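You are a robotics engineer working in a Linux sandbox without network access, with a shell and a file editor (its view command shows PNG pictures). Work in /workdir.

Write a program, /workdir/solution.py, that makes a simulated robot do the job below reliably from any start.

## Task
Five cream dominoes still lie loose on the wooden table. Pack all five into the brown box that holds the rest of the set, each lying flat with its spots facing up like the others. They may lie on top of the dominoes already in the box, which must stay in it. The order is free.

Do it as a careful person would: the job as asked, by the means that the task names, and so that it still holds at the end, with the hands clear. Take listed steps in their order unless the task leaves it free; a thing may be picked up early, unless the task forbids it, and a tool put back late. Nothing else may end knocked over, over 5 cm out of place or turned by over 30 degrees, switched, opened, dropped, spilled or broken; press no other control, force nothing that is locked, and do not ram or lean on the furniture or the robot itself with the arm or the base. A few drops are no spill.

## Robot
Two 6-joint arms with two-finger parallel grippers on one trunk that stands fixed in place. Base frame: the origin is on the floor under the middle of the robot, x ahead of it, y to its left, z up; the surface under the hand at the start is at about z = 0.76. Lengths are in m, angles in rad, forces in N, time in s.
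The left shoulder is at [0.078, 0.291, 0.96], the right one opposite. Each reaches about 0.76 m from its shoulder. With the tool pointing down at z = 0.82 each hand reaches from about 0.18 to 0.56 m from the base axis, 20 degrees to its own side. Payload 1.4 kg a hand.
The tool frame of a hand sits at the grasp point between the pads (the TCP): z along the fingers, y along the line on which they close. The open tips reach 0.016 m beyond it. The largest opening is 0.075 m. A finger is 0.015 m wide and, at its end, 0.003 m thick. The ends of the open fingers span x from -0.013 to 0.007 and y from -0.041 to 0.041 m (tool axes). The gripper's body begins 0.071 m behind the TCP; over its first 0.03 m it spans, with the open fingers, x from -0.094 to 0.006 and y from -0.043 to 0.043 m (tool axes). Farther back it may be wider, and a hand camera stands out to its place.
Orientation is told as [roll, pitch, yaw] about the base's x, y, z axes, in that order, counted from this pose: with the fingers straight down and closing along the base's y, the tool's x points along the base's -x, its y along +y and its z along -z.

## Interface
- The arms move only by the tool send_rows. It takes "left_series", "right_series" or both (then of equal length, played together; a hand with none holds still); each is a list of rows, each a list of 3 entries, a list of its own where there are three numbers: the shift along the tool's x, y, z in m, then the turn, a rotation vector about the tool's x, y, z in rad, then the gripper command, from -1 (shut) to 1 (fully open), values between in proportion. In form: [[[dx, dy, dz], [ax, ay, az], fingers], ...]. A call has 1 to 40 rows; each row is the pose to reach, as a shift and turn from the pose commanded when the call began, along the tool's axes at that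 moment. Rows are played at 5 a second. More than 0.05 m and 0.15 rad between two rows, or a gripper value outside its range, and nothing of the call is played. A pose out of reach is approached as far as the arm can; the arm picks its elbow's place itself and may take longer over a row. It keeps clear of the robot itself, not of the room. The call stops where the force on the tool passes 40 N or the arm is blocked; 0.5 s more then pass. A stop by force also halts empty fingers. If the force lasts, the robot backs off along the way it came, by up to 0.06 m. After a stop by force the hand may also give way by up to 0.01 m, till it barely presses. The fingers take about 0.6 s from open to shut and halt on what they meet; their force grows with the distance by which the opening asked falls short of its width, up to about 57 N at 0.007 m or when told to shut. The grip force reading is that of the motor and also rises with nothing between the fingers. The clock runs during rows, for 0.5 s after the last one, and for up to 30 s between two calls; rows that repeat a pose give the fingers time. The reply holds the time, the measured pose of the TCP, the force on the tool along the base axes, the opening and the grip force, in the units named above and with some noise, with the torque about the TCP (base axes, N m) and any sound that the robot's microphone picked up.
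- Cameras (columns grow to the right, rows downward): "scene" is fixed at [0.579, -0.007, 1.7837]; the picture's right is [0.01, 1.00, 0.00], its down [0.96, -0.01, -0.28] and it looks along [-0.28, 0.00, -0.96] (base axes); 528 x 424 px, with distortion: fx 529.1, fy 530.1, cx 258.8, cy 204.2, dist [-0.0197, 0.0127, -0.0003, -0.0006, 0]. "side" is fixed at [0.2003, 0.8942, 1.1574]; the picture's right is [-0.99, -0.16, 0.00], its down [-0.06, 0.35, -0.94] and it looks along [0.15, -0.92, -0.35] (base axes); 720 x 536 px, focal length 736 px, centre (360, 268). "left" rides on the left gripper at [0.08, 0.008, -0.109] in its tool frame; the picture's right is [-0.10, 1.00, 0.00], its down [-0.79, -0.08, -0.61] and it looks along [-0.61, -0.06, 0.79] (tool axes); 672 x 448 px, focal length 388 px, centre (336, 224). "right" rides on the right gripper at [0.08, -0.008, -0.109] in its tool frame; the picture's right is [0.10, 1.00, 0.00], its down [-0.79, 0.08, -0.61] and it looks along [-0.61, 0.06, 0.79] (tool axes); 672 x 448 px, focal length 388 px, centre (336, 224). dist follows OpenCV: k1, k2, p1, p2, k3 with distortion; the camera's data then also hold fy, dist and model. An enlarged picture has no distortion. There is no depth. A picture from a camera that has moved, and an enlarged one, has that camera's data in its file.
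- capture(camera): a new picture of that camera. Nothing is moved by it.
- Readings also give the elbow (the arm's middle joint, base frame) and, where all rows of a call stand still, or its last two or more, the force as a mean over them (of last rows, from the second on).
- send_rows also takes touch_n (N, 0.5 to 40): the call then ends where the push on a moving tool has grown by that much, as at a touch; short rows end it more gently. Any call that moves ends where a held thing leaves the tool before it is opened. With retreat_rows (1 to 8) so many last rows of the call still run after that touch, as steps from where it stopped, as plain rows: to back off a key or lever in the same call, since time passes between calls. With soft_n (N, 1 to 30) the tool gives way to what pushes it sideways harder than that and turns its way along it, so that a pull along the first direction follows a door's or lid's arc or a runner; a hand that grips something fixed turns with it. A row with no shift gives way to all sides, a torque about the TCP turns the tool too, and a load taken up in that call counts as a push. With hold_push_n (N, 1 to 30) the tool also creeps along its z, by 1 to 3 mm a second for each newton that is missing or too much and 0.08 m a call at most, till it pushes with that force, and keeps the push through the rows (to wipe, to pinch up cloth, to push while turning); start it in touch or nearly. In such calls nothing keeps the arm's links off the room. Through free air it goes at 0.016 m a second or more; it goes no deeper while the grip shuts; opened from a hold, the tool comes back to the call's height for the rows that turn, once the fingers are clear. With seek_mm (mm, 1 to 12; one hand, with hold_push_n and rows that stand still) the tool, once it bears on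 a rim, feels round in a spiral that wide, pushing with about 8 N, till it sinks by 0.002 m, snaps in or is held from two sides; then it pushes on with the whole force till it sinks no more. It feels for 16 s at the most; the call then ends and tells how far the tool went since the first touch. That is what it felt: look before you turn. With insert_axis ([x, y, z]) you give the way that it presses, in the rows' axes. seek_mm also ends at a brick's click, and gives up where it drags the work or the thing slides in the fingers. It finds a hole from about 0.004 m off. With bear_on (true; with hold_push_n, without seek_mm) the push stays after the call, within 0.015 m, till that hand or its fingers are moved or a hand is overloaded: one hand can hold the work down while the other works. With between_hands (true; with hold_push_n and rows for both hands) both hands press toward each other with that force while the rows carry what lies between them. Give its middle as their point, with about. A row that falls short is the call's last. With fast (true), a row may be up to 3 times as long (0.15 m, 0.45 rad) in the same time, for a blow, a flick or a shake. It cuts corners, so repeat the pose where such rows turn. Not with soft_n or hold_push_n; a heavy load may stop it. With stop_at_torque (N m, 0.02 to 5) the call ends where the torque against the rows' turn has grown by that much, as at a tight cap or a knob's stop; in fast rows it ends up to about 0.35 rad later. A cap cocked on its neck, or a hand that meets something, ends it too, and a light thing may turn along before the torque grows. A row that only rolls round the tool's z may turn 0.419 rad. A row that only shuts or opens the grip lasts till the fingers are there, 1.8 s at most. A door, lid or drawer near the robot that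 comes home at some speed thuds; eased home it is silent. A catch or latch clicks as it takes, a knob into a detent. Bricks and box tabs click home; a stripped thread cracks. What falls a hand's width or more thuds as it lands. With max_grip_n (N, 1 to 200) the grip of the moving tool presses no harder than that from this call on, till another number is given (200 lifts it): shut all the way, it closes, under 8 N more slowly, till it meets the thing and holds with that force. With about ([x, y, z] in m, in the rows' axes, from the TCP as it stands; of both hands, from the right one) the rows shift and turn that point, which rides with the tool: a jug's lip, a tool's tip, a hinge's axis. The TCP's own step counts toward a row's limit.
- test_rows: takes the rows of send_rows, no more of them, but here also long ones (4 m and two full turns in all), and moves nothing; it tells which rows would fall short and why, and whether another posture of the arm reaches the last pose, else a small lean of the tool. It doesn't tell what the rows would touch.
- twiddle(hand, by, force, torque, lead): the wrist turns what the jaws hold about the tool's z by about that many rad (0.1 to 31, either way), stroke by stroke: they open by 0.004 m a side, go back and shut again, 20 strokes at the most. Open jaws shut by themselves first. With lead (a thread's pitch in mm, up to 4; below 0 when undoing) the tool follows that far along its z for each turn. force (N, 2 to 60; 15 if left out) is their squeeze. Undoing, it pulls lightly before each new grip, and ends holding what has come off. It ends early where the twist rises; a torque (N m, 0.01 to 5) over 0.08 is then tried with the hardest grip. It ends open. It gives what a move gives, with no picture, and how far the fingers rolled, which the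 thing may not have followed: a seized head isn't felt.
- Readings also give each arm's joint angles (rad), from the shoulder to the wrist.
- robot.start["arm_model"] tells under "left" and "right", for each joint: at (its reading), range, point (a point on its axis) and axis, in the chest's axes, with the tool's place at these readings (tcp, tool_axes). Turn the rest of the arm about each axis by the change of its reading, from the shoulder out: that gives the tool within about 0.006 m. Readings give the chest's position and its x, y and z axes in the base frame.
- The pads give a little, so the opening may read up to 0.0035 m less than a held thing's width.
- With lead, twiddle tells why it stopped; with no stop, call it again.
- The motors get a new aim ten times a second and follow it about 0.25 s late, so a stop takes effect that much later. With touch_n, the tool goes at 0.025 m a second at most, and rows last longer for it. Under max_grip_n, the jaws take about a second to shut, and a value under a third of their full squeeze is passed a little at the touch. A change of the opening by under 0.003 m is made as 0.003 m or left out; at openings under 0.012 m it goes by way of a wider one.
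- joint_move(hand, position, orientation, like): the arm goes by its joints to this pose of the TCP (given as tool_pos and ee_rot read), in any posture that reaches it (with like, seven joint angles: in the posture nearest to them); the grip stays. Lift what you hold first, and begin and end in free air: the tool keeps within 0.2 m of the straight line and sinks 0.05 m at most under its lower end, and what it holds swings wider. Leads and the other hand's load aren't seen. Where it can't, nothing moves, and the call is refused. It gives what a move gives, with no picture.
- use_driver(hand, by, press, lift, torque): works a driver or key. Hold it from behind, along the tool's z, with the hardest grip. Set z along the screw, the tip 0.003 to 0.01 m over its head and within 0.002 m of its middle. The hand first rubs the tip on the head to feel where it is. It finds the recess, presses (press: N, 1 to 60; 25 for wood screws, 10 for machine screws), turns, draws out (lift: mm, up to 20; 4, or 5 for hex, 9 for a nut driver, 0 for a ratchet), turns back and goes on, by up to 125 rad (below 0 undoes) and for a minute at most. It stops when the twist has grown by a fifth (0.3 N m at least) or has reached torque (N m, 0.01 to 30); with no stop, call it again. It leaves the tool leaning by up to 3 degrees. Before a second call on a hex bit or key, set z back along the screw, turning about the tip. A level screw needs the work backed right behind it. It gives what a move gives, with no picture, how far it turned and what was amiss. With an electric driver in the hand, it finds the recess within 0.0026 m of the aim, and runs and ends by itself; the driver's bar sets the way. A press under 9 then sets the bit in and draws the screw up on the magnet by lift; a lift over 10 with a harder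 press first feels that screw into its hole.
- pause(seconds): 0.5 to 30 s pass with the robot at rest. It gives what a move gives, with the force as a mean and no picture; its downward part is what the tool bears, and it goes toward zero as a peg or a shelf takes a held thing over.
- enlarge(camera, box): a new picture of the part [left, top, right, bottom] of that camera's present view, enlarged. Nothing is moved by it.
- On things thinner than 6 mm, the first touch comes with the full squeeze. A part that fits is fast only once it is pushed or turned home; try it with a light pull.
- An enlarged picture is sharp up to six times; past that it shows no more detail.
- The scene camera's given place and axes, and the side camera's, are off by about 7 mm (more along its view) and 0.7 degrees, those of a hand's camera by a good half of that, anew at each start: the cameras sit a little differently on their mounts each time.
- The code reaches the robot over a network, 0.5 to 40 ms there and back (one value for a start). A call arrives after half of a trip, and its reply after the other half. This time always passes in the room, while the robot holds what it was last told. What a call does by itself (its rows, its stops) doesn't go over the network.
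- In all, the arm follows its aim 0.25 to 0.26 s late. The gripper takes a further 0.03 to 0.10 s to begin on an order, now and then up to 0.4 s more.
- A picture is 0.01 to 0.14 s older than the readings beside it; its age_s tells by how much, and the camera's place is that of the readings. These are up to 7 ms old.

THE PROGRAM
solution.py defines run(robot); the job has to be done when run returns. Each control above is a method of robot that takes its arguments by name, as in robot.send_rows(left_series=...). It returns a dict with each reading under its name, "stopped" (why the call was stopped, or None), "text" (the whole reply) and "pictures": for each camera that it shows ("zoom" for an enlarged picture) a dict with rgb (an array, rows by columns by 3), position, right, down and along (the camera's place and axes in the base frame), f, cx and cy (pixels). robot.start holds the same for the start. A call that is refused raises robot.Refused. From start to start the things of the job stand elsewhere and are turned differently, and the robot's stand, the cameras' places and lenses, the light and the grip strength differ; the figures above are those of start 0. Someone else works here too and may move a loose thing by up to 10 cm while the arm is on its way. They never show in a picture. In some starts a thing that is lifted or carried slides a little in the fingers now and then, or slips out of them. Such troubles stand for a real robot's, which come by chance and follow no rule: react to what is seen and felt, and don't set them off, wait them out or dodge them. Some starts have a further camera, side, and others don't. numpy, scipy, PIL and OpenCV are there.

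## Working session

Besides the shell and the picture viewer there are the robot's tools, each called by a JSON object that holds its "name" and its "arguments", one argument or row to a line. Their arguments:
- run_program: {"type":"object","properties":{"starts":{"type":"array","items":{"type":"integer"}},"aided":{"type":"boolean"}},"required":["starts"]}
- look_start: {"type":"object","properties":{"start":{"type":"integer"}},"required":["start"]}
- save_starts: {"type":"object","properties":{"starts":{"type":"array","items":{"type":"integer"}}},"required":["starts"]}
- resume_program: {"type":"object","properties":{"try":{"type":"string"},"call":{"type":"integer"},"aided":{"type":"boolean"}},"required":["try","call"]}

Start 0 reads:
time: 0.0
left_tool_pos: [0.2929, 0.1626, 1.011]
left_ee_rot: [0.005, -0.007, -0.001]
left_ft_force: [-0.4, 0.7, -0.7]
left_ft_torque: [0.0, -0.01, -0.01]
left_grip_width: 0.0751
left_finger_force: 0.1
left_joint angles: [0.466, 0.143, 0.0, 1.546, 1.447, 1.578, 0.464]
left_elbow: [0.1109, 0.2742, 1.2208]
right_tool_pos: [0.3129, -0.1183, 0.9516]
right_ee_rot: [-0.002, -0.007, 0.003]
right_ft_force: [0.0, 0.9, -0.8]
right_ft_torque: [0.06, -0.01, 0.01]
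right_grip_width: 0.0751
right_finger_force: 0.0
right_joint angles: [0.552, 0.288, 0.0, 1.604, 1.243, 1.576, 0.548]
right_elbow: [0.141, -0.2499, 1.2131]
chest position: [-0.0, 0.0001, 0.96]
chest axes: [[1.0, 0.0004, 0.0], [-0.0004, 1.0, 0.0], [0.0, 0.0, 1.0]]
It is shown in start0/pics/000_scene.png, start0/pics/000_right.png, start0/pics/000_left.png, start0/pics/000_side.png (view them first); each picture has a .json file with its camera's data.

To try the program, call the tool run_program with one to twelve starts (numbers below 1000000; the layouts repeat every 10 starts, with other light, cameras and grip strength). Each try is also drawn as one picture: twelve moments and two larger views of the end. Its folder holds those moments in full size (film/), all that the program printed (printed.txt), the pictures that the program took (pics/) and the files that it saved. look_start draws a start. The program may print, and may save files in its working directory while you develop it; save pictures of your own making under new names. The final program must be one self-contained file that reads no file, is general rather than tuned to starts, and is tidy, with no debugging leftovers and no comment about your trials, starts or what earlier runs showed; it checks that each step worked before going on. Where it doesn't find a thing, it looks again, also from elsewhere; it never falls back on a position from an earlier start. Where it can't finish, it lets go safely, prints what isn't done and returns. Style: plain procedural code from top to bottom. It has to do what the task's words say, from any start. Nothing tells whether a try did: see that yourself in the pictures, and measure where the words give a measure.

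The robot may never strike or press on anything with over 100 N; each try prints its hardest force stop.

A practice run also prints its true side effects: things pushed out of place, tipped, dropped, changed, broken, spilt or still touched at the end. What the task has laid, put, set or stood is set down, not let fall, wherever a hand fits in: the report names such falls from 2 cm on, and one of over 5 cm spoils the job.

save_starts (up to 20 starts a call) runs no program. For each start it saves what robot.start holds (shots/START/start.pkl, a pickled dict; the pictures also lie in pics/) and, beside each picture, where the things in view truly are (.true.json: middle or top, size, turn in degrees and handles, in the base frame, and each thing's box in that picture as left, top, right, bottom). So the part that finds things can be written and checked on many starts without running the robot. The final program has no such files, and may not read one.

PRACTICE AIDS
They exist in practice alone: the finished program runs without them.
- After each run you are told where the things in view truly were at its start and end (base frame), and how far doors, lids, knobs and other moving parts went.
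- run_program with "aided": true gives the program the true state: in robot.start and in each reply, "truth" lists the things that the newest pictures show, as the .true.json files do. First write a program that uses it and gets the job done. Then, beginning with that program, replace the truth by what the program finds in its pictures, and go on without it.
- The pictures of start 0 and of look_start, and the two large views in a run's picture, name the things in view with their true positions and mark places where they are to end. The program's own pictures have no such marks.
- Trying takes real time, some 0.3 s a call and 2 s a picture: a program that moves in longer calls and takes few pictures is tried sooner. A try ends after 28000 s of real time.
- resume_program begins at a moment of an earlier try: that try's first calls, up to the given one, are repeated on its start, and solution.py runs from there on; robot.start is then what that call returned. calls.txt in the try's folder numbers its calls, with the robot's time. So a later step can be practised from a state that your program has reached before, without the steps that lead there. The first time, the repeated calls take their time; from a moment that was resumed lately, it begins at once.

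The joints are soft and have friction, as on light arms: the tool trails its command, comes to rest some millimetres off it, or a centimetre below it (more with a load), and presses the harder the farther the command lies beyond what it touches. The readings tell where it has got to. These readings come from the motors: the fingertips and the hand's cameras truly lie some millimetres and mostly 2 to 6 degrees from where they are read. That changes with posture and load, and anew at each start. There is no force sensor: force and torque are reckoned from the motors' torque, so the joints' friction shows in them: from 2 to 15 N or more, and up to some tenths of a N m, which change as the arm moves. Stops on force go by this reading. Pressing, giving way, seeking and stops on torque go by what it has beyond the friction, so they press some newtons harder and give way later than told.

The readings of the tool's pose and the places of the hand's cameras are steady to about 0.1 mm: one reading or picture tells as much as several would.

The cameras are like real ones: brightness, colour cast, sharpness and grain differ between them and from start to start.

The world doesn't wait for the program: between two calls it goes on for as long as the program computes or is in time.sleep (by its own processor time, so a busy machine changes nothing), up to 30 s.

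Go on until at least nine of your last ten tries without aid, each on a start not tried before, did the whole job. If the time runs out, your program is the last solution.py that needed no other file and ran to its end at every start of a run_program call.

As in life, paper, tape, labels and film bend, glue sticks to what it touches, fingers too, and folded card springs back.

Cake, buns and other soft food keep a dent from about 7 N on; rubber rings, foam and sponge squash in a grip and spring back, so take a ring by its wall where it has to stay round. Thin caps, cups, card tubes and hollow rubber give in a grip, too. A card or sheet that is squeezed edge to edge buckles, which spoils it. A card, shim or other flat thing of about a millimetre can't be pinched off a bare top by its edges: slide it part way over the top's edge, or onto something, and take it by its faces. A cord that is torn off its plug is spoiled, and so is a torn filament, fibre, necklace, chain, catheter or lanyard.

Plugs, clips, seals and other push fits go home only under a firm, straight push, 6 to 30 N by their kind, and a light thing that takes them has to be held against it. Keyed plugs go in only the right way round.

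```bash
cd /workdir; ls -laR . | head -50; for f in start0/pics/*.json; do echo $f; cat $f; echo; done; nproc; free -g; python3 -c "import cv2,scipy,numpy,sys;print(cv2.__version__,scipy.__version__,numpy.__version__,sys.version)"
```

```text
.:
total 16
drwxr-xr-x  4 agent agent 4096 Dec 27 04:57 .
drwxr-xr-x 22 root  root  4096 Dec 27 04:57 ..
drwxr-xr-x  2 agent agent 4096 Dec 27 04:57 pics
drwxr-xr-x  3 agent agent 4096 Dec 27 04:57 start0

./pics:
total 8
drwxr-xr-x 2 agent agent 4096 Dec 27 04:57 .
drwxr-xr-x 4 agent agent 4096 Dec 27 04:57 ..

./start0:
total 12
drwxr-xr-x 3 agent agent 4096 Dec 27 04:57 .
drwxr-xr-x 4 agent agent 4096 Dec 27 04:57 ..
drwxr-xr-x 2 agent agent 4096 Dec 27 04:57 pics

./start0/pics:
total 1768
drwxr-xr-x 2 agent agent   4096 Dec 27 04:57 .
drwxr-xr-x 3 agent agent   4096 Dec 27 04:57 ..
-rw-r--r-- 1 agent agent    196 Jan  1  1970 000_left.json
-rw-r--r-- 1 agent agent 410143 Jan  1  1970 000_left.png
-rw-r--r-- 1 agent agent    197 Jan  1  1970 000_right.json
-rw-r--r-- 1 agent agent 493674 Jan  1  1970 000_right.png
-rw-r--r-- 1 agent agent    273 Jan  1  1970 000_scene.json
-rw-r--r-- 1 agent agent 315801 Jan  1  1970 000_scene.png
-rw-r--r-- 1 agent agent    199 Jan  1  1970 000_side.json
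-rw-r--r-- 1 agent agent 556160 Jan  1  1970 000_side.png
start0/pics/000_left.json
{"position": [0.2124, 0.1699, 1.1207], "right": [0.0991, 0.995, 0.0052], "down": [0.7828, -0.0812, 0.617], "along": [0.6143, -0.0571, -0.787], "f": 387.8, "cx": 336.0, "cy": 224.0, "age_s": 0.092}
start0/pics/000_right.json
{"position": [0.2317, -0.1264, 1.0606], "right": [-0.0998, 0.995, -0.0024], "down": [0.7823, 0.08, 0.6177], "along": [0.6148, 0.0598, -0.7864], "f": 387.8, "cx": 336.0, "cy": 224.0, "age_s": 0.082}
start0/pics/000_scene.json
{"position": [0.579, -0.007, 1.7837], "right": [0.0064, 1.0, 0.0], "down": [0.9591, -0.0062, -0.2829], "along": [-0.2829, 0.0018, -0.9591], "f": 529.1, "cx": 258.8, "cy": 204.2, "fy": 530.1, "dist": [-0.0197, 0.0127, -0.0003, -0.0006, 0], "model": "radial", "age_s": 0.089}
start0/pics/000_side.json
{"position": [0.2003, 0.8942, 1.1574], "right": [-0.9866, -0.1633, 0.0], "down": [-0.0576, 0.3482, -0.9357], "along": [0.1528, -0.9231, -0.3529], "f": 736.3, "cx": 360.0, "cy": 268.0, "age_s": 0.107}
2
               total        used        free      shared  buff/cache   available
Mem:               3           0           3           0           0           3
Swap:              0           0           0
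4.12.0 1.16.1 2.3.5 3.13.15 (main, Aug  5 2026, 12:25:43) [GCC 15.3.0]
```

View /workdir/start0/pics/000_scene.png

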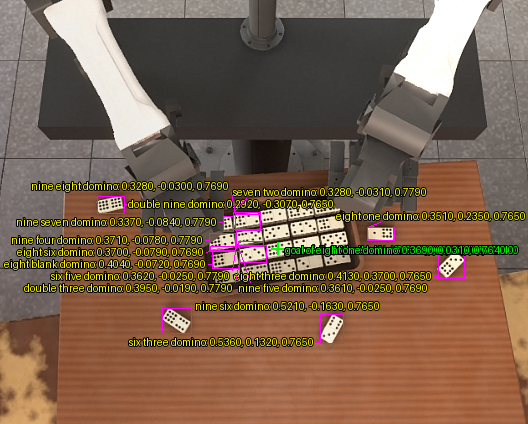

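View /workdir/start0/pics/000_right.png

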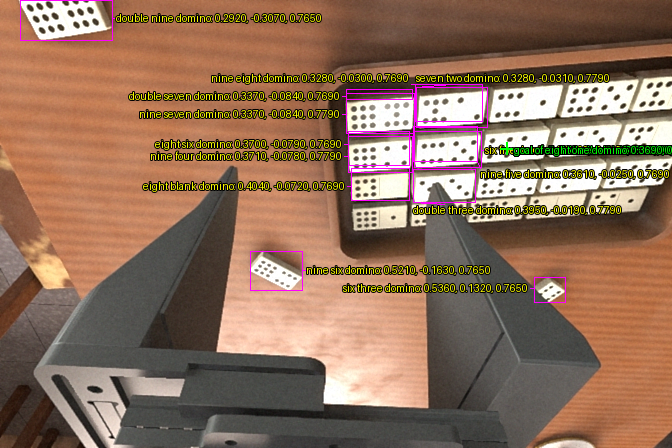

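View /workdir/start0/pics/000_left.png

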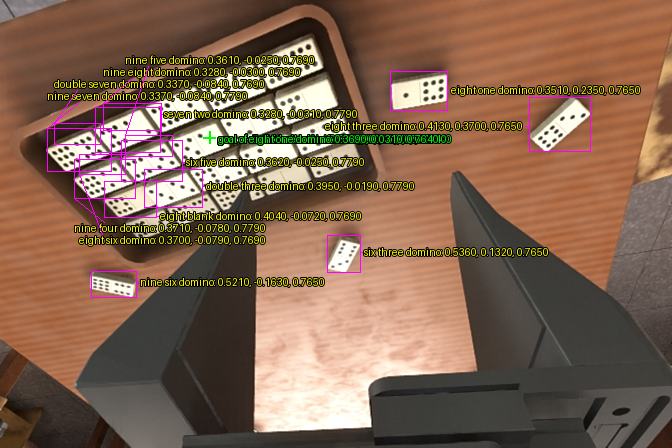

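View /workdir/start0/pics/000_side.png

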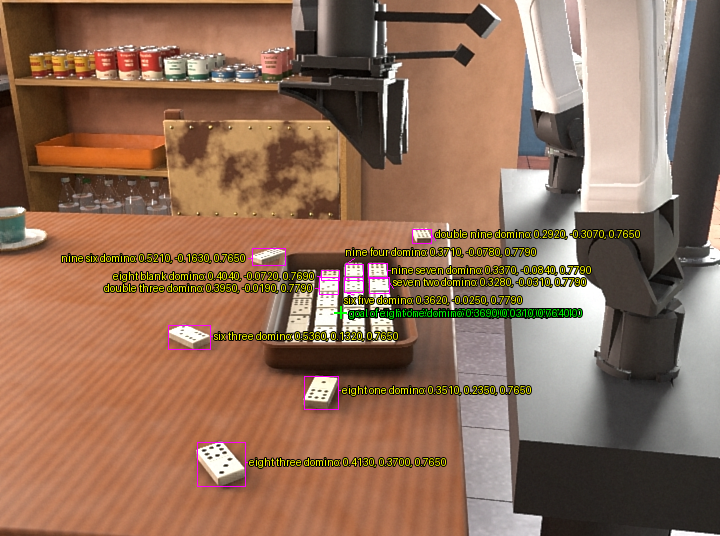

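{"name": "save_starts", "arguments": {
  "starts": [0,1,2,3,4,5,6,7,8,9,10,11,12,13,14,15,16,17,18,19]
}}

```text
shots/0: start.pkl, pics/000_scene.true.json, pics/000_right.true.json, pics/000_left.true.json, pics/000_side.true.json
shots/1: start.pkl, pics/000_scene.true.json, pics/000_right.true.json, pics/000_left.true.json, pics/000_side.true.json
shots/2: start.pkl, pics/000_scene.true.json, pics/000_right.true.json, pics/000_left.true.json, pics/000_side.true.json
shots/3: start.pkl, pics/000_scene.true.json, pics/000_right.true.json, pics/000_left.true.json, pics/000_side.true.json
shots/4: start.pkl, pics/000_scene.true.json, pics/000_right.true.json, pics/000_left.true.json, pics/000_side.true.json
shots/5: start.pkl, pics/000_scene.true.json, pics/000_right.true.json, pics/000_left.true.json, pics/000_side.true.json
shots/6: start.pkl, pics/000_scene.true.json, pics/000_right.true.json, pics/000_left.true.json, pics/000_side.true.json
shots/7: start.pkl, pics/000_scene.true.json, pics/000_right.true.json, pics/000_left.true.json, pics/000_side.true.json
shots/8: start.pkl, pics/000_scene.true.json, pics/000_right.true.json, pics/000_left.true.json, pics/000_side.true.json
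shots/9: start.pkl, pics/000_scene.true.json, pics/000_right.true.json, pics/000_left.true.json, pics/000_side.true.json
shots/10: start.pkl, pics/000_scene.true.json, pics/000_right.true.json, pics/000_left.true.json, pics/000_side.true.json
shots/11: start.pkl, pics/000_scene.true.json, pics/000_right.true.json, pics/000_left.true.json, pics/000_side.true.json
shots/12: start.pkl, pics/000_scene.true.json, pics/000_right.true.json, pics/000_left.true.json, pics/000_side.true.json
shots/13: start.pkl, pics/000_scene.true.json, pics/000_right.true.json, pics/000_left.true.json, pics/000_side.true.json
shots/14: start.pkl, pics/000_scene.true.json, pics/000_right.true.json, pics/000_left.true.json, pics/000_side.true.json
shots/15: start.pkl, pics/000_scene.true.json, pics/000_right.true.json, pics/000_left.true.json, pics/000_side.true.json
shots/16: start.pkl, pics/000_scene.true.json, pics/000_right.true.json, pics/000_left.true.json, pics/000_side.true.json
shots/17: start.pkl, pics/000_scene.true.json, pics/000_right.true.json, pics/000_left.true.json, pics/000_side.true.json
shots/18: start.pkl, pics/000_scene.true.json, pics/000_right.true.json, pics/000_left.true.json, pics/000_side.true.json
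shots/19: start.pkl, pics/000_scene.true.json, pics/000_right.true.json, pics/000_left.true.json, pics/000_side.true.json
```

```bash
cd /workdir; ls -R shots/0 shots/1; cat shots/0/pics/000_scene.true.json; python3 -c "
import pickle,pprint
d=pickle.load(open('shots/0/start.pkl','rb'))
for k,v in d.items():
    if k=='pictures':
        for c,p in v.items(): print(c,{a:(b.shape if a=='rgb' else b) for a,b in p.items()})
    else: print(k, v)
"
```

```text
shots/0:
pics
start.pkl

shots/0/pics:
000_left.json
000_left.png
000_left.true.json
000_right.json
000_right.png
000_right.true.json
000_scene.json
000_scene.png
000_scene.true.json
000_side.json
000_side.png
000_side.true.json

shots/1:
pics
start.pkl

shots/1/pics:
000_left.json
000_left.png
000_left.true.json
000_right.json
000_right.png
000_right.true.json
000_scene.json
000_scene.png
000_scene.true.json
000_side.json
000_side.png
000_side.true.json
{"time_s": 0.0, "things": [{"name": "double nine domino", "centre": [0.292, -0.307, 0.765], "size": [0.05, 0.025, 0.01], "yaw": -77.0, "tilt": 0, "foot_top_z": [0.76, 0.77], "box": [97, 196, 124, 213]}, {"name": "domino box", "top": [0.369, 0.031, 0.764], "size": [0.292, 0.162], "yaw": -80.0}, {"name": "nine six domino", "centre": [0.521, -0.163, 0.765], "size": [0.05, 0.025, 0.01], "yaw": -122.0, "tilt": 0, "foot_top_z": [0.76, 0.77], "box": [162, 308, 191, 333]}, {"name": "six three domino", "centre": [0.536, 0.132, 0.765], "size": [0.05, 0.025, 0.01], "yaw": 149.0, "tilt": 0, "foot_top_z": [0.76, 0.77], "box": [320, 314, 343, 343]}, {"name": "eight three domino", "centre": [0.413, 0.37, 0.765], "size": [0.05, 0.025, 0.01], "yaw": -47.0, "tilt": 0, "foot_top_z": [0.76, 0.77], "box": [438, 251, 464, 278]}, {"name": "eight one domino", "centre": [0.351, 0.235, 0.765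], "size": [0.05, 0.025, 0.01], "yaw": 89.0, "tilt": 0, "foot_top_z": [0.76, 0.77], "box": [367, 227, 394, 240]}, {"name": "nine seven domino", "centre": [0.337, -0.084, 0.779], "size": [0.05, 0.025, 0.01], "yaw": -80.0, "tilt": 0, "foot_top_z": [0.774, 0.784], "box": [223, 216, 233, 231]}, {"name": "nine four domino", "centre": [0.371, -0.078, 0.779], "size": [0.05, 0.025, 0.01], "yaw": -80.0, "tilt": 0, "foot_top_z": [0.774, 0.784], "box": [209, 233, 235, 250]}, {"name": "double seven domino", "centre": [0.337, -0.084, 0.769], "size": [0.05, 0.025, 0.01], "yaw": -80.0, "tilt": 0, "foot_top_z": [0.764, 0.774]}, {"name": "seven two domino", "centre": [0.328, -0.031, 0.779], "size": [0.05, 0.025, 0.01], "yaw": -80.0, "tilt": 0, "foot_top_z": [0.774, 0.784], "box": [233, 212, 260, 229]}, {"name": "eight six domino", "centre": [0.37, -0.079, 0.769], "size": [0.05, 0.025, 0.01], "yaw": -80.0, "tilt": 0, "foot_top_z": [0.764, 0.774], "box": [210, 246, 235, 251]}, {"name": "six five domino", "centre": [0.362, -0.025, 0.779], "size": [0.05, 0.025, 0.01], "yaw": -80.0, "tilt": 0, "foot_top_z": [0.774, 0.784], "box": [236, 229, 263, 245]}, {"name": "nine eight domino", "centre": [0.328, -0.03, 0.769], "size": [0.05, 0.025, 0.01], "yaw": -80.0, "tilt": 0, "foot_top_z": [0.764, 0.774], "box": [235, 214, 260, 230]}, {"name": "eight blank domino", "centre": [0.404, -0.072, 0.769], "size": [0.05, 0.025, 0.01], "yaw": -80.0, "tilt": 0, "foot_top_z": [0.764, 0.774], "box": [212, 251, 239, 268]}, {"name": "nine five domino", "centre": [0.361, -0.025, 0.769], "size": [0.05, 0.025, 0.01], "yaw": -80.0, "tilt": 0, "foot_top_z": [0.764, 0.774], "box": [238, 241, 263, 246]}, {"name": "double three domino", "centre": [0.395, -0.019, 0.779], "size": [0.05, 0.025, 0.01], "yaw": -80.0, "tilt": 0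, "foot_top_z": [0.774, 0.784], "box": [239, 245, 266, 262]}]}stopped None
text time: 0.0
left_tool_pos: [0.2929, 0.1626, 1.011]
left_ee_rot: [0.005, -0.007, -0.001]
left_ft_force: [-0.4, 0.7, -0.7]
left_ft_torque: [0.0, -0.01, -0.01]
left_grip_width: 0.0751
left_finger_force: 0.1
left_joint angles: [0.466, 0.143, 0.0, 1.546, 1.447, 1.578, 0.464]
left_elbow: [0.1109, 0.2742, 1.2208]
right_tool_pos: [0.3129, -0.1183, 0.9516]
right_ee_rot: [-0.002, -0.007, 0.003]
right_ft_force: [0.0, 0.9, -0.8]
right_ft_torque: [0.06, -0.01, 0.01]
right_grip_width: 0.0751
right_finger_force: 0.0
right_joint angles: [0.552, 0.288, 0.0, 1.604, 1.243, 1.576, 0.548]
right_elbow: [0.141, -0.2499, 1.2131]
chest position: [-0.0, 0.0001, 0.96]
chest axes: [[1.0, 0.0004, 0.0], [-0.0004, 1.0, 0.0], [0.0, 0.0, 1.0]]
time 0.0
left_tool_pos [0.2929, 0.1626, 1.011]
left_ee_rot [0.005, -0.007, -0.001]
left_ft_force [-0.4, 0.7, -0.7]
left_ft_torque [0.0, -0.01, -0.01]
left_grip_width 0.0751
left_finger_force 0.1
left_joint angles [0.466, 0.143, 0.0, 1.546, 1.447, 1.578, 0.464]
left_elbow [0.1109, 0.2742, 1.2208]
right_tool_pos [0.3129, -0.1183, 0.9516]
right_ee_rot [-0.002, -0.007, 0.003]
right_ft_force [0.0, 0.9, -0.8]
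right_ft_torque [0.06, -0.01, 0.01]
right_grip_width 0.0751
right_finger_force 0.0
right_joint angles [0.552, 0.288, 0.0, 1.604, 1.243, 1.576, 0.548]
right_elbow [0.141, -0.2499, 1.2131]
chest position [-0.0, 0.0001, 0.96]
chest axes [[1.0, 0.0004, 0.0], [-0.0004, 1.0, 0.0], [0.0, 0.0, 1.0]]
scene {'position': array([ 0.579 , -0.007 ,  1.7837]), 'right': array([0.0064, 1.    , 0.    ]), 'down': array([ 0.9591, -0.0062, -0.2829]), 'along': array([-0.2829,  0.0018, -0.9591]), 'f': 529.1, 'cx': 258.8, 'cy': 204.2, 'fy': 530.1, 'dist': array([-0.0197,  0.0127, -0.0003, -0.0006,  0.    ]), 'model': 'radial', 'age_s': 0.089, 'rgb': (424, 528, 3)}
right {'position': array([ 0.2317, -0.1264,  1.0606]), 'right': array([-0.0998,  0.995 , -0.0024]), 'down': array([0.7823, 0.08  , 0.6177]), 'along': array([ 0.6148,  0.0598, -0.7864]), 'f': 387.8, 'cx': 336.0, 'cy': 224.0, 'age_s': 0.082, 'rgb': (448, 672, 3)}
left {'position': array([0.2124, 0.1699, 1.1207]), 'right': array([0.0991, 0.995 , 0.0052]), 'down': array([ 0.7828, -0.0812,  0.617 ]), 'along': array([ 0.6143, -0.0571, -0.787 ]), 'f': 387.8, 'cx': 336.0, 'cy': 224.0, 'age_s': 0.092, 'rgb': (448, 672, 3)}
side {'position': array([0.2003, 0.8942, 1.1574]), 'right': array([-0.9866, -0.1633,  0.    ]), 'down': array([-0.0576,  0.3482, -0.9357]), 'along': array([ 0.1528, -0.9231, -0.3529]), 'f': 736.3, 'cx': 360.0, 'cy': 268.0, 'age_s': 0.107, 'rgb': (536, 720, 3)}
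arm_model {'left': {'at': [0.46513, 0.14329, 0.0, 1.54706, 1.44705, 1.57865, 0.46391], 'range': [[-2.58309, 3.01942], [-1.53589, 2.05949], [0.0, 0.0], [0.03491, 3.05433], [-1.53589, 1.53589], [0.03491, 3.10669], [-2.05949, 2.05949]], 'point': [[0.06, 0.3, -0.0409], [0.0779, 0.291, 0.0], [0.0779, 0.291, 0.0], [0.1115, 0.2741, 0.2613], [0.3353, 0.1618, 0.2916], [0.3709, 0.1439, 0.2178], [0.3359, 0.1618, 0.1823]], 'axis': [[0.0, 0.0, -1.0], [0.4486, 0.8937, 0.0], [0.0, 0.0, 0.0], [0.4486, 0.8937, 0.0], [0.4486, 0.8937, 0.0], [0.8937, -0.4486, 0.0041], [-0.0072, -0.0051, 1.0]], 'slides': [False, False, False, False, False, False, False], 'tcp': [0.2928, 0.1626, 0.051], 'tool_axes': [[-1.0, 0.0013, -0.0072], [0.0013, 1.0, 0.0051], [0.0072, 0.0051, -1.0]]}, 'right': {'at': [0.55117, 0.28868, 0.0, 1.60448, 1.24233, 1.57568, 0.54873], 'range': [[-2.58309, 3.01942], [-1.53589, 2.05949], [0.0, 0.0], [0.03491, 3.05433], [-1.53589, 1.53589], [0.03491, 3.10669], [-2.05949, 2.05949]], 'point': [[0.06, -0.3, -0.0409], [0.077, -0.2895, 0.0], [0.077, -0.2895, 0.0], [0.1411, -0.2501, 0.2531], [0.3552, -0.1185, 0.2324], [0.3893, -0.0976, 0.1586], [0.3559, -0.1183, 0.1231]], 'axis': [[0.0, 0.0, 1.0], [-0.5237, 0.8519, 0.0], [0.0, 0.0, 0.0], [-0.5237, 0.8519, 0.0], [-0.5237, 0.8519, 0.0], [-0.8519, -0.5237, -0.0061], [0.0077, -0.001, -1.0]], 'slides': [False, False, False, False, False, False, False], 'tcp': [0.3129, -0.1185, -0.0083], 'tool_axes': [[-1.0, -0.0025, -0.0077], [-0.0024, 1.0, -0.0011], [0.0077, -0.001, -1.0]]}}
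```

```bash
cd /workdir; mkdir -p dev; cat > dev/mont.py <<'E'
import pickle,cv2,numpy as np,json
ims=[]
for s in range(20):
    d=pickle.load(open(f'shots/{s}/start.pkl','rb'))
    im=d['pictures']['scene']['rgb'][:,:,::-1].copy()
    cv2.putText(im,str(s),(5,25),0,0.8,(0,255,0),2)
    ims.append(im)
    print(s,list(d['pictures']),d['left_tool_pos'],d['right_tool_pos'],d['chest position'],d['pictures']['scene']['position'],d['pictures']['scene']['f'])
    seen={}
    for c in d['pictures']:
        for t in json.load(open(f'shots/{s}/pics/000_{c}.true.json'))['things']:
            seen[t['name']]=t
    if s<11:
      for n,t in seen.items():
        if 'centre' in t and t['centre'][2]>0.767 and s>1: continue
        print('    ',n,t.get('centre',t.get('top')),t.get('size'),t.get('yaw'),t.get('tilt'))
for k in range(0,20,6):
    a=ims[k:k+6]
    while len(a)<6:a.append(a[0]*0)
    cv2.imwrite(f'dev/m{k//6}.png',np.vstack([np.hstack(a[:3]),np.hstack(a[3:])]))
E
python3 dev/mont.py
```

```text
0 ['scene', 'right', 'left', 'side'] [0.2929, 0.1626, 1.011] [0.3129, -0.1183, 0.9516] [-0.0, 0.0001, 0.96] [ 0.579  -0.007   1.7837] 529.1
     double nine domino [0.292, -0.307, 0.765] [0.05, 0.025, 0.01] -77.0 0
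     domino box [0.369, 0.031, 0.764] [0.292, 0.162] -80.0 None
     nine six domino [0.521, -0.163, 0.765] [0.05, 0.025, 0.01] -122.0 0
     six three domino [0.536, 0.132, 0.765] [0.05, 0.025, 0.01] 149.0 0
     eight three domino [0.413, 0.37, 0.765] [0.05, 0.025, 0.01] -47.0 0
     eight one domino [0.351, 0.235, 0.765] [0.05, 0.025, 0.01] 89.0 0
     nine seven domino [0.337, -0.084, 0.779] [0.05, 0.025, 0.01] -80.0 0
     nine four domino [0.371, -0.078, 0.779] [0.05, 0.025, 0.01] -80.0 0
     double seven domino [0.337, -0.084, 0.769] [0.05, 0.025, 0.01] -80.0 0
     seven two domino [0.328, -0.031, 0.779] [0.05, 0.025, 0.01] -80.0 0
     eight six domino [0.37, -0.079, 0.769] [0.05, 0.025, 0.01] -80.0 0
     six five domino [0.362, -0.025, 0.779] [0.05, 0.025, 0.01] -80.0 0
     nine eight domino [0.328, -0.03, 0.769] [0.05, 0.025, 0.01] -80.0 0
     eight blank domino [0.404, -0.072, 0.769] [0.05, 0.025, 0.01] -80.0 0
     nine five domino [0.361, -0.025, 0.769] [0.05, 0.025, 0.01] -80.0 0
     double three domino [0.395, -0.019, 0.779] [0.05, 0.025, 0.01] -80.0 0
1 ['scene', 'right', 'left', 'side'] [0.3289, 0.219, 0.9882] [0.3139, -0.113, 0.952] [-0.0002, -0.0001, 0.9601] [0.596  0.1279 1.8051] 472.9
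     double nine domino [0.286, -0.291, 0.765] [0.05, 0.025, 0.01] 75.0 0
     domino box [0.348, 0.048, 0.764] [0.292, 0.162] 41.0 None
     nine six domino [0.413, -0.304, 0.765] [0.05, 0.025, 0.01] 108.0 0
     six three domino [0.6, -0.02, 0.765] [0.05, 0.025, 0.01] 161.0 0
     eight three domino [0.41, 0.404, 0.765] [0.05, 0.025, 0.01] -59.0 0
     eight one domino [0.331, 0.393, 0.765] [0.05, 0.025, 0.01] 144.0 0
     seven six domino [0.301, -0.061, 0.779] [0.05, 0.025, 0.01] 41.0 0
     nine two domino [0.3, -0.061, 0.769] [0.05, 0.025, 0.01] 41.0 0
     seven blank domino [0.278, -0.035, 0.779] [0.05, 0.025, 0.01] 41.0 0
     eight five domino [0.341, -0.026, 0.779] [0.05, 0.025, 0.01] 41.0 0
     four two domino [0.278, -0.036, 0.769] [0.05, 0.025, 0.01] 41.0 0
     double four domino [0.341, -0.026, 0.769] [0.05, 0.025, 0.01] 41.0 0
     four three domino [0.318, -0.001, 0.779] [0.05, 0.025, 0.01] 41.0 0
     double five domino [0.256, -0.011, 0.779] [0.05, 0.025, 0.01] 41.0 0
     eight two domino [0.318, -0.001, 0.769] [0.05, 0.025, 0.01] 41.0 0
     double one domino [0.255, -0.01, 0.769] [0.05, 0.025, 0.01] 41.0 0
2 ['scene', 'right', 'left', 'side'] [0.3354, 0.2066, 0.9722] [0.2656, -0.0525, 0.9516] [0.0, -0.0, 0.9599] [0.6191 0.128  1.8003] 472.5
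     double nine domino [0.321, -0.281, 0.765] [0.05, 0.025, 0.01] 63.0 0
     domino box [0.404, 0.083, 0.764] [0.292, 0.162] -88.0 None
     nine six domino [0.582, -0.114, 0.765] [0.05, 0.025, 0.01] -51.0 0
     six three domino [0.573, 0.089, 0.765] [0.05, 0.025, 0.01] -125.0 0
     eight three domino [0.504, 0.277, 0.765] [0.05, 0.025, 0.01] -40.0 0
     eight one domino [0.314, 0.431, 0.765] [0.05, 0.025, 0.01] -23.0 0
3 ['scene', 'right', 'left', 'side'] [0.3598, 0.1631, 0.9522] [0.2839, -0.174, 1.0139] [-0.0002, 0.0002, 0.9601] [0.6918 0.0863 1.771 ] 486.7
     double nine domino [0.383, -0.364, 0.765] [0.05, 0.025, 0.01] 163.0 0
     domino box [0.404, -0.019, 0.764] [0.292, 0.162] -51.0 None
     nine six domino [0.476, -0.345, 0.765] [0.05, 0.025, 0.01] -17.0 0
     six three domino [0.656, -0.008, 0.765] [0.05, 0.025, 0.01] -8.0 0
     eight three domino [0.374, 0.312, 0.765] [0.05, 0.025, 0.01] 92.0 0
     eight one domino [0.289, 0.297, 0.765] [0.05, 0.025, 0.01] 8.0 0
4 ['scene', 'right', 'left', 'side'] [0.3603, 0.1627, 0.9517] [0.3102, -0.1239, 0.9947] [-0.0, -0.0002, 0.9599] [0.5937 0.1883 1.766 ] 418.1
     double nine domino [0.417, -0.194, 0.765] [0.05, 0.025, 0.01] -116.0 0
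     domino box [0.415, 0.048, 0.764] [0.292, 0.162] 57.0 None
     nine six domino [0.563, -0.281, 0.765] [0.05, 0.025, 0.01] 25.0 0
     six three domino [0.65, -0.131, 0.765] [0.05, 0.025, 0.01] 174.0 0
     eight three domino [0.453, 0.317, 0.765] [0.05, 0.025, 0.01] 119.0 0
     eight one domino [0.352, 0.371, 0.765] [0.05, 0.025, 0.01] -113.0 0
5 ['scene', 'right', 'left', 'side'] [0.2937, 0.2591, 1.0065] [0.2683, -0.0534, 0.9516] [0.0, 0.0, 0.96] [ 0.0736 -0.0505  1.7477] 423.8
     double nine domino [0.28, -0.122, 0.765] [0.05, 0.025, 0.01] -124.0 0
     domino box [0.41, 0.077, 0.764] [0.292, 0.162] -89.0 None
     nine six domino [0.555, -0.192, 0.765] [0.05, 0.025, 0.01] 91.0 0
     six three domino [0.563, 0.115, 0.765] [0.05, 0.025, 0.01] -150.0 0
     eight three domino [0.33, 0.392, 0.765] [0.05, 0.025, 0.01] -17.0 0
     eight one domino [0.338, 0.292, 0.765] [0.05, 0.025, 0.01] 98.0 0
6 ['scene', 'right', 'left', 'side'] [0.3607, 0.1632, 0.952] [0.3133, -0.1179, 0.9521] [0.0001, 0.0001, 0.96] [0.4526 0.2096 1.7873] 424.4
     double nine domino [0.272, -0.285, 0.765] [0.05, 0.025, 0.01] -104.0 0
     domino box [0.432, -0.024, 0.764] [0.292, 0.162] 73.0 None
     nine six domino [0.438, -0.285, 0.765] [0.05, 0.025, 0.01] 158.0 0
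     six three domino [0.598, -0.09, 0.765] [0.05, 0.025, 0.01] 7.0 0
     eight three domino [0.49, 0.248, 0.765] [0.05, 0.025, 0.01] 10.0 0
     eight one domino [0.269, 0.323, 0.765] [0.05, 0.025, 0.01] 11.0 0
7 ['scene', 'right', 'left', 'side'] [0.2863, 0.1722, 1.0048] [0.2669, -0.0595, 0.9923] [0.0001, -0.0001, 0.9599] [0.6578 0.1911 1.7172] 453.2
     double nine domino [0.289, -0.164, 0.765] [0.05, 0.025, 0.01] -3.0 0
     domino box [0.351, 0.069, 0.764] [0.292, 0.162] -148.0 None
     nine six domino [0.496, -0.177, 0.765] [0.05, 0.025, 0.01] 54.0 0
     six three domino [0.593, 0.097, 0.765] [0.05, 0.025, 0.01] 131.0 0
     eight three domino [0.367, 0.274, 0.765] [0.05, 0.025, 0.01] -2.0 0
     eight one domino [0.384, 0.366, 0.765] [0.05, 0.025, 0.01] 155.0 0
8 ['scene', 'right', 'left', 'side'] [0.3179, 0.1014, 0.9762] [0.3459, -0.1892, 0.9511] [0.0001, 0.0003, 0.96] [0.3774 0.1685 1.783 ] 374.9
     double nine domino [0.314, -0.221, 0.765] [0.05, 0.025, 0.01] -28.0 0
     domino box [0.547, 0.048, 0.764] [0.292, 0.162] 14.0 None
     nine six domino [0.398, -0.294, 0.765] [0.05, 0.025, 0.01] -164.0 0
     six three domino [0.568, -0.142, 0.765] [0.05, 0.025, 0.01] 169.0 0
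     eight three domino [0.478, 0.363, 0.765] [0.05, 0.025, 0.01] 102.0 0
     eight one domino [0.322, 0.254, 0.765] [0.05, 0.025, 0.01] 124.0 0
9 ['scene', 'right', 'left', 'side'] [0.2699, 0.0479, 0.9518] [0.3127, -0.2416, 0.9976] [-0.0001, 0.0002, 0.96] [ 0.3172 -0.3896  1.7621] 416.8
     double nine domino [0.336, -0.395, 0.765] [0.05, 0.025, 0.01] 156.0 0
     domino box [0.386, 0.016, 0.764] [0.292, 0.162] 11.0 None
     nine six domino [0.328, -0.303, 0.765] [0.05, 0.025, 0.01] 6.0 0
     six three domino [0.532, -0.18, 0.765] [0.05, 0.025, 0.01] -67.0 0
     eight three domino [0.519, 0.2, 0.765] [0.05, 0.025, 0.01] -136.0 0
     eight one domino [0.24, 0.226, 0.765] [0.05, 0.025, 0.01] -122.0 0
10 ['scene', 'right', 'left', 'side'] [0.2829, 0.1793, 0.9956] [0.3196, -0.1001, 0.9519] [-0.0002, -0.0002, 0.96] [0.6219 0.0646 1.7688] 554.8
     double nine domino [0.292, -0.307, 0.765] [0.05, 0.025, 0.01] -77.0 0
     domino box [0.369, 0.031, 0.764] [0.292, 0.162] -80.0 None
     nine six domino [0.521, -0.163, 0.765] [0.05, 0.025, 0.01] -122.0 0
     six three domino [0.536, 0.132, 0.765] [0.05, 0.025, 0.01] 149.0 0
     eight three domino [0.413, 0.37, 0.765] [0.05, 0.025, 0.01] -47.0 0
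     eight one domino [0.351, 0.235, 0.765] [0.05, 0.025, 0.01] 89.0 0
11 ['scene', 'right', 'left', 'side'] [0.3042, 0.1364, 0.9864] [0.3189, -0.0952, 0.9518] [0.0001, -0.0, 0.9602] [ 0.4516 -0.0995  1.8271] 433.7
12 ['scene', 'right', 'left', 'side'] [0.3451, 0.194, 0.9505] [0.3185, -0.0958, 0.9516] [0.0, 0.0, 0.96] [0.6297 0.1635 1.7934] 473.4
13 ['scene', 'right', 'left', 'side'] [0.3182, 0.0955, 0.9746] [0.3533, -0.1742, 0.9516] [-0.0002, -0.0001, 0.9602] [ 0.1728 -0.2245  1.7976] 447.4
14 ['scene', 'right', 'left', 'side'] [0.3465, 0.1909, 0.9518] [0.3594, -0.1602, 0.9519] [0.0001, 0.0, 0.96] [0.6205 0.1197 1.7695] 431.0
15 ['scene', 'right', 'left', 'side'] [0.3128, 0.2348, 0.9813] [0.2709, -0.0231, 0.9522] [0.0, -0.0001, 0.9601] [ 0.0342 -0.0237  1.7391] 568.7
16 ['scene', 'right', 'left', 'side'] [0.3114, 0.1202, 0.9521] [0.3102, -0.1261, 0.9864] [-0.0, -0.0, 0.9601] [0.5987 0.0229 1.7747] 507.8
17 ['scene', 'right', 'left', 'side'] [0.3257, 0.2221, 0.9788] [0.3209, -0.0882, 0.952] [-0.0001, 0.0, 0.9601] [0.3141 0.3484 1.7459] 458.5
18 ['scene', 'right', 'left', 'side'] [0.2938, 0.1588, 1.0218] [0.2628, -0.4605, 1.0209] [0.0, -0.0001, 0.9601] [0.6515 0.021  1.7889] 450.5
19 ['scene', 'right', 'left', 'side'] [0.2693, 0.0418, 0.9522] [0.3254, -0.224, 0.9803] [-0.0002, 0.0001, 0.9599] [ 0.2347 -0.345   1.7778] 463.2
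```

View /workdir/dev/m0.png

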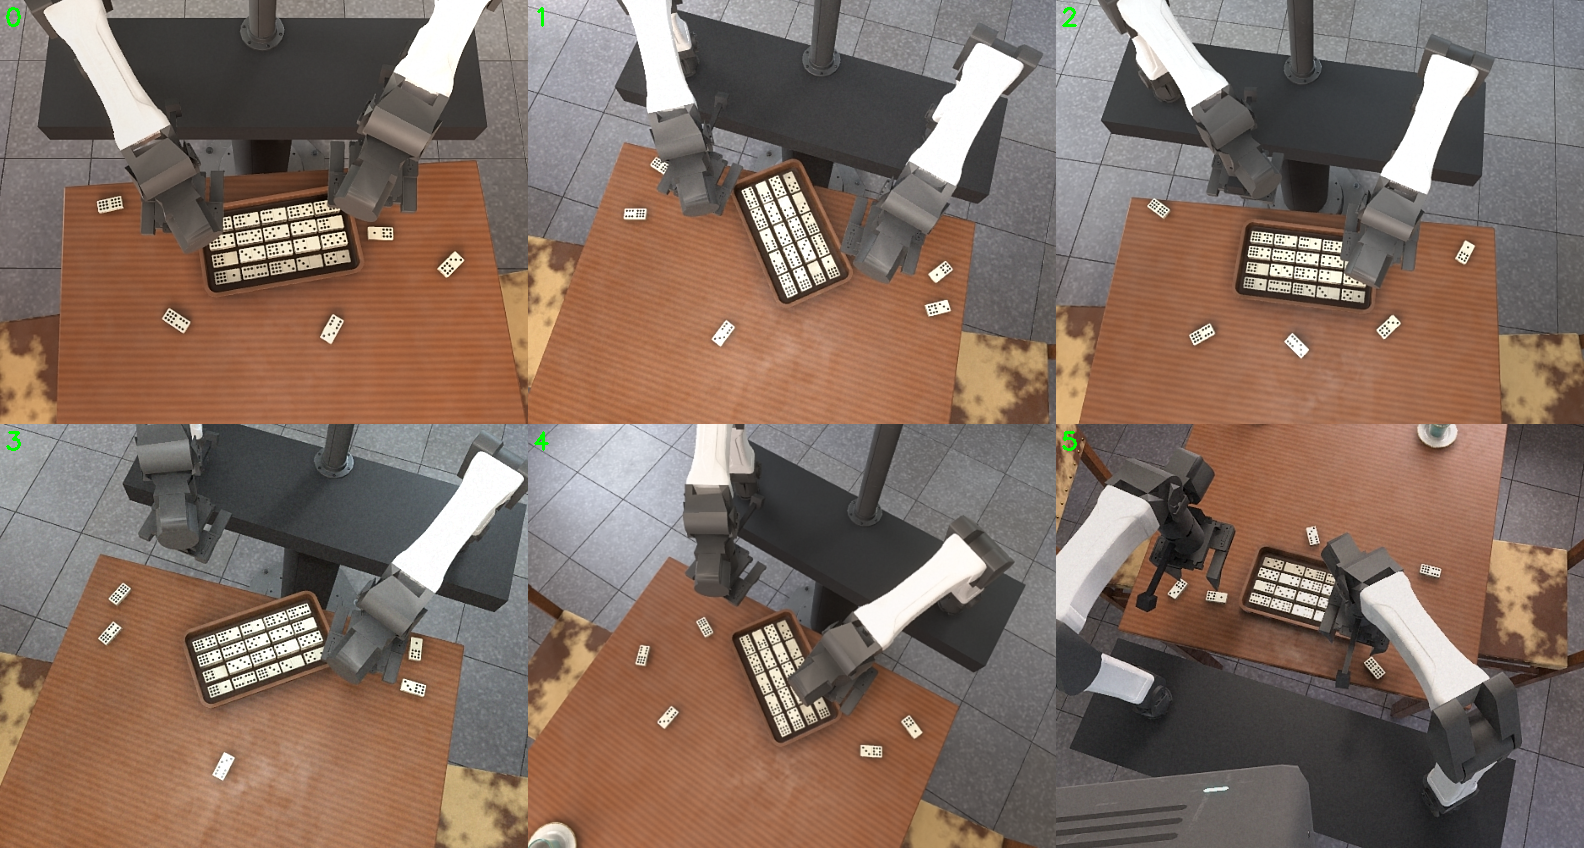

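View /workdir/dev/m1.png

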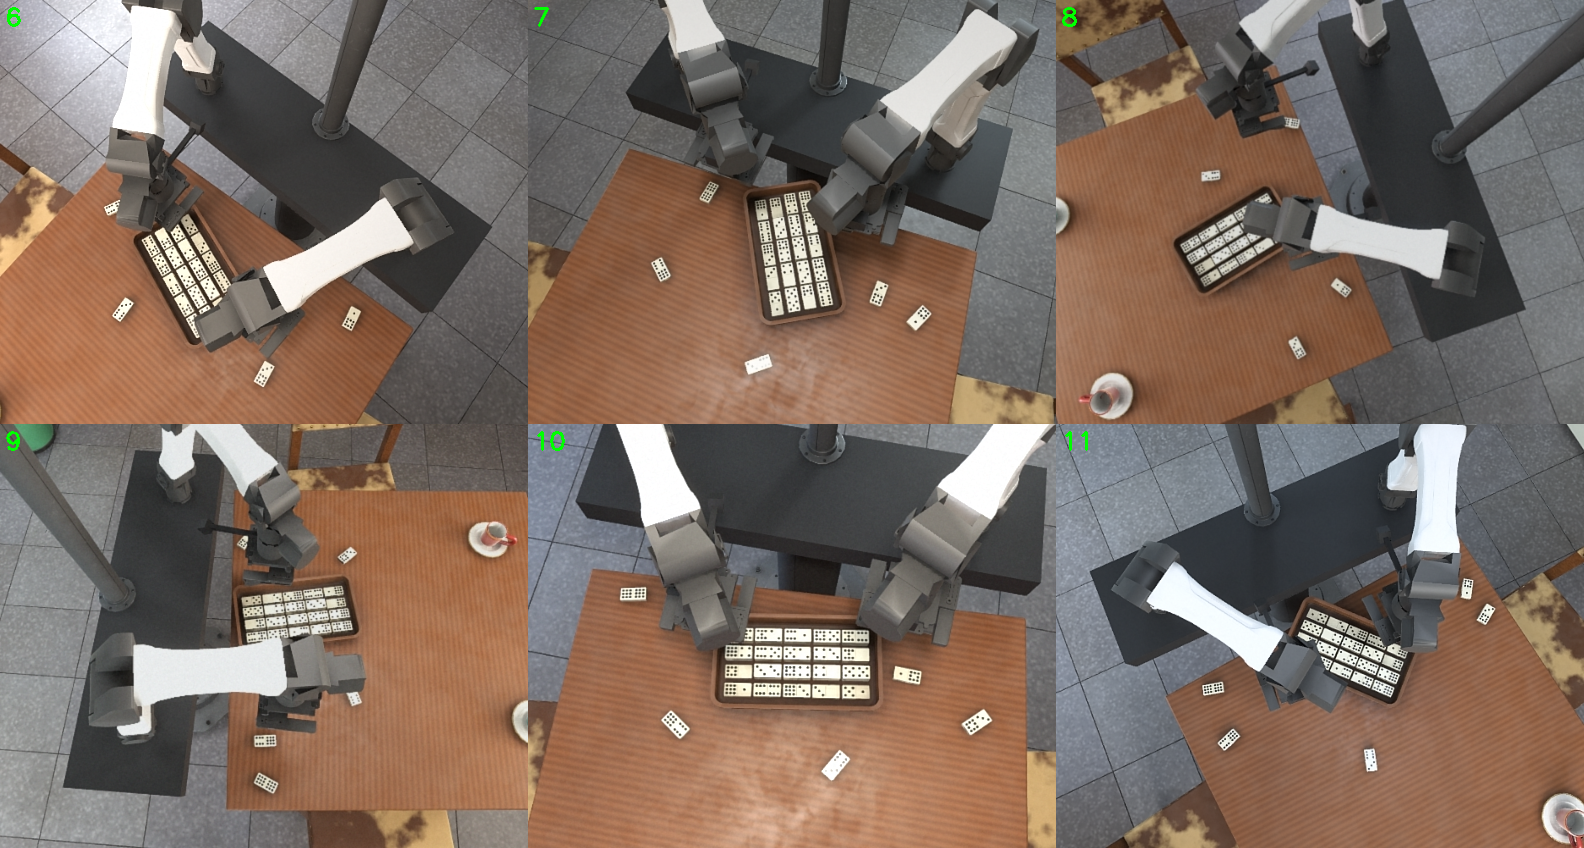

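```bash
cd /workdir; cat > dev/mont2.py <<'E'
import pickle,cv2,numpy as np,json,sys
def load(s): return pickle.load(open(f'shots/{s}/start.pkl','rb'))
rows=[]
for s in [0,1,2]:
    d=load(s)
    rows.append(np.hstack([d['pictures'][c]['rgb'][:,:,::-1] for c in ['left','right']]))
cv2.imwrite('dev/h0.png',np.vstack(rows))
rows=[]
for ss in [(0,1),(2,3),(7,8)]:
    rows.append(np.hstack([load(s)['pictures']['side']['rgb'][:,:,::-1] for s in ss]))
cv2.imwrite('dev/h1.png',np.vstack(rows))
E
python3 dev/mont2.py
```

```text
(no output)
```

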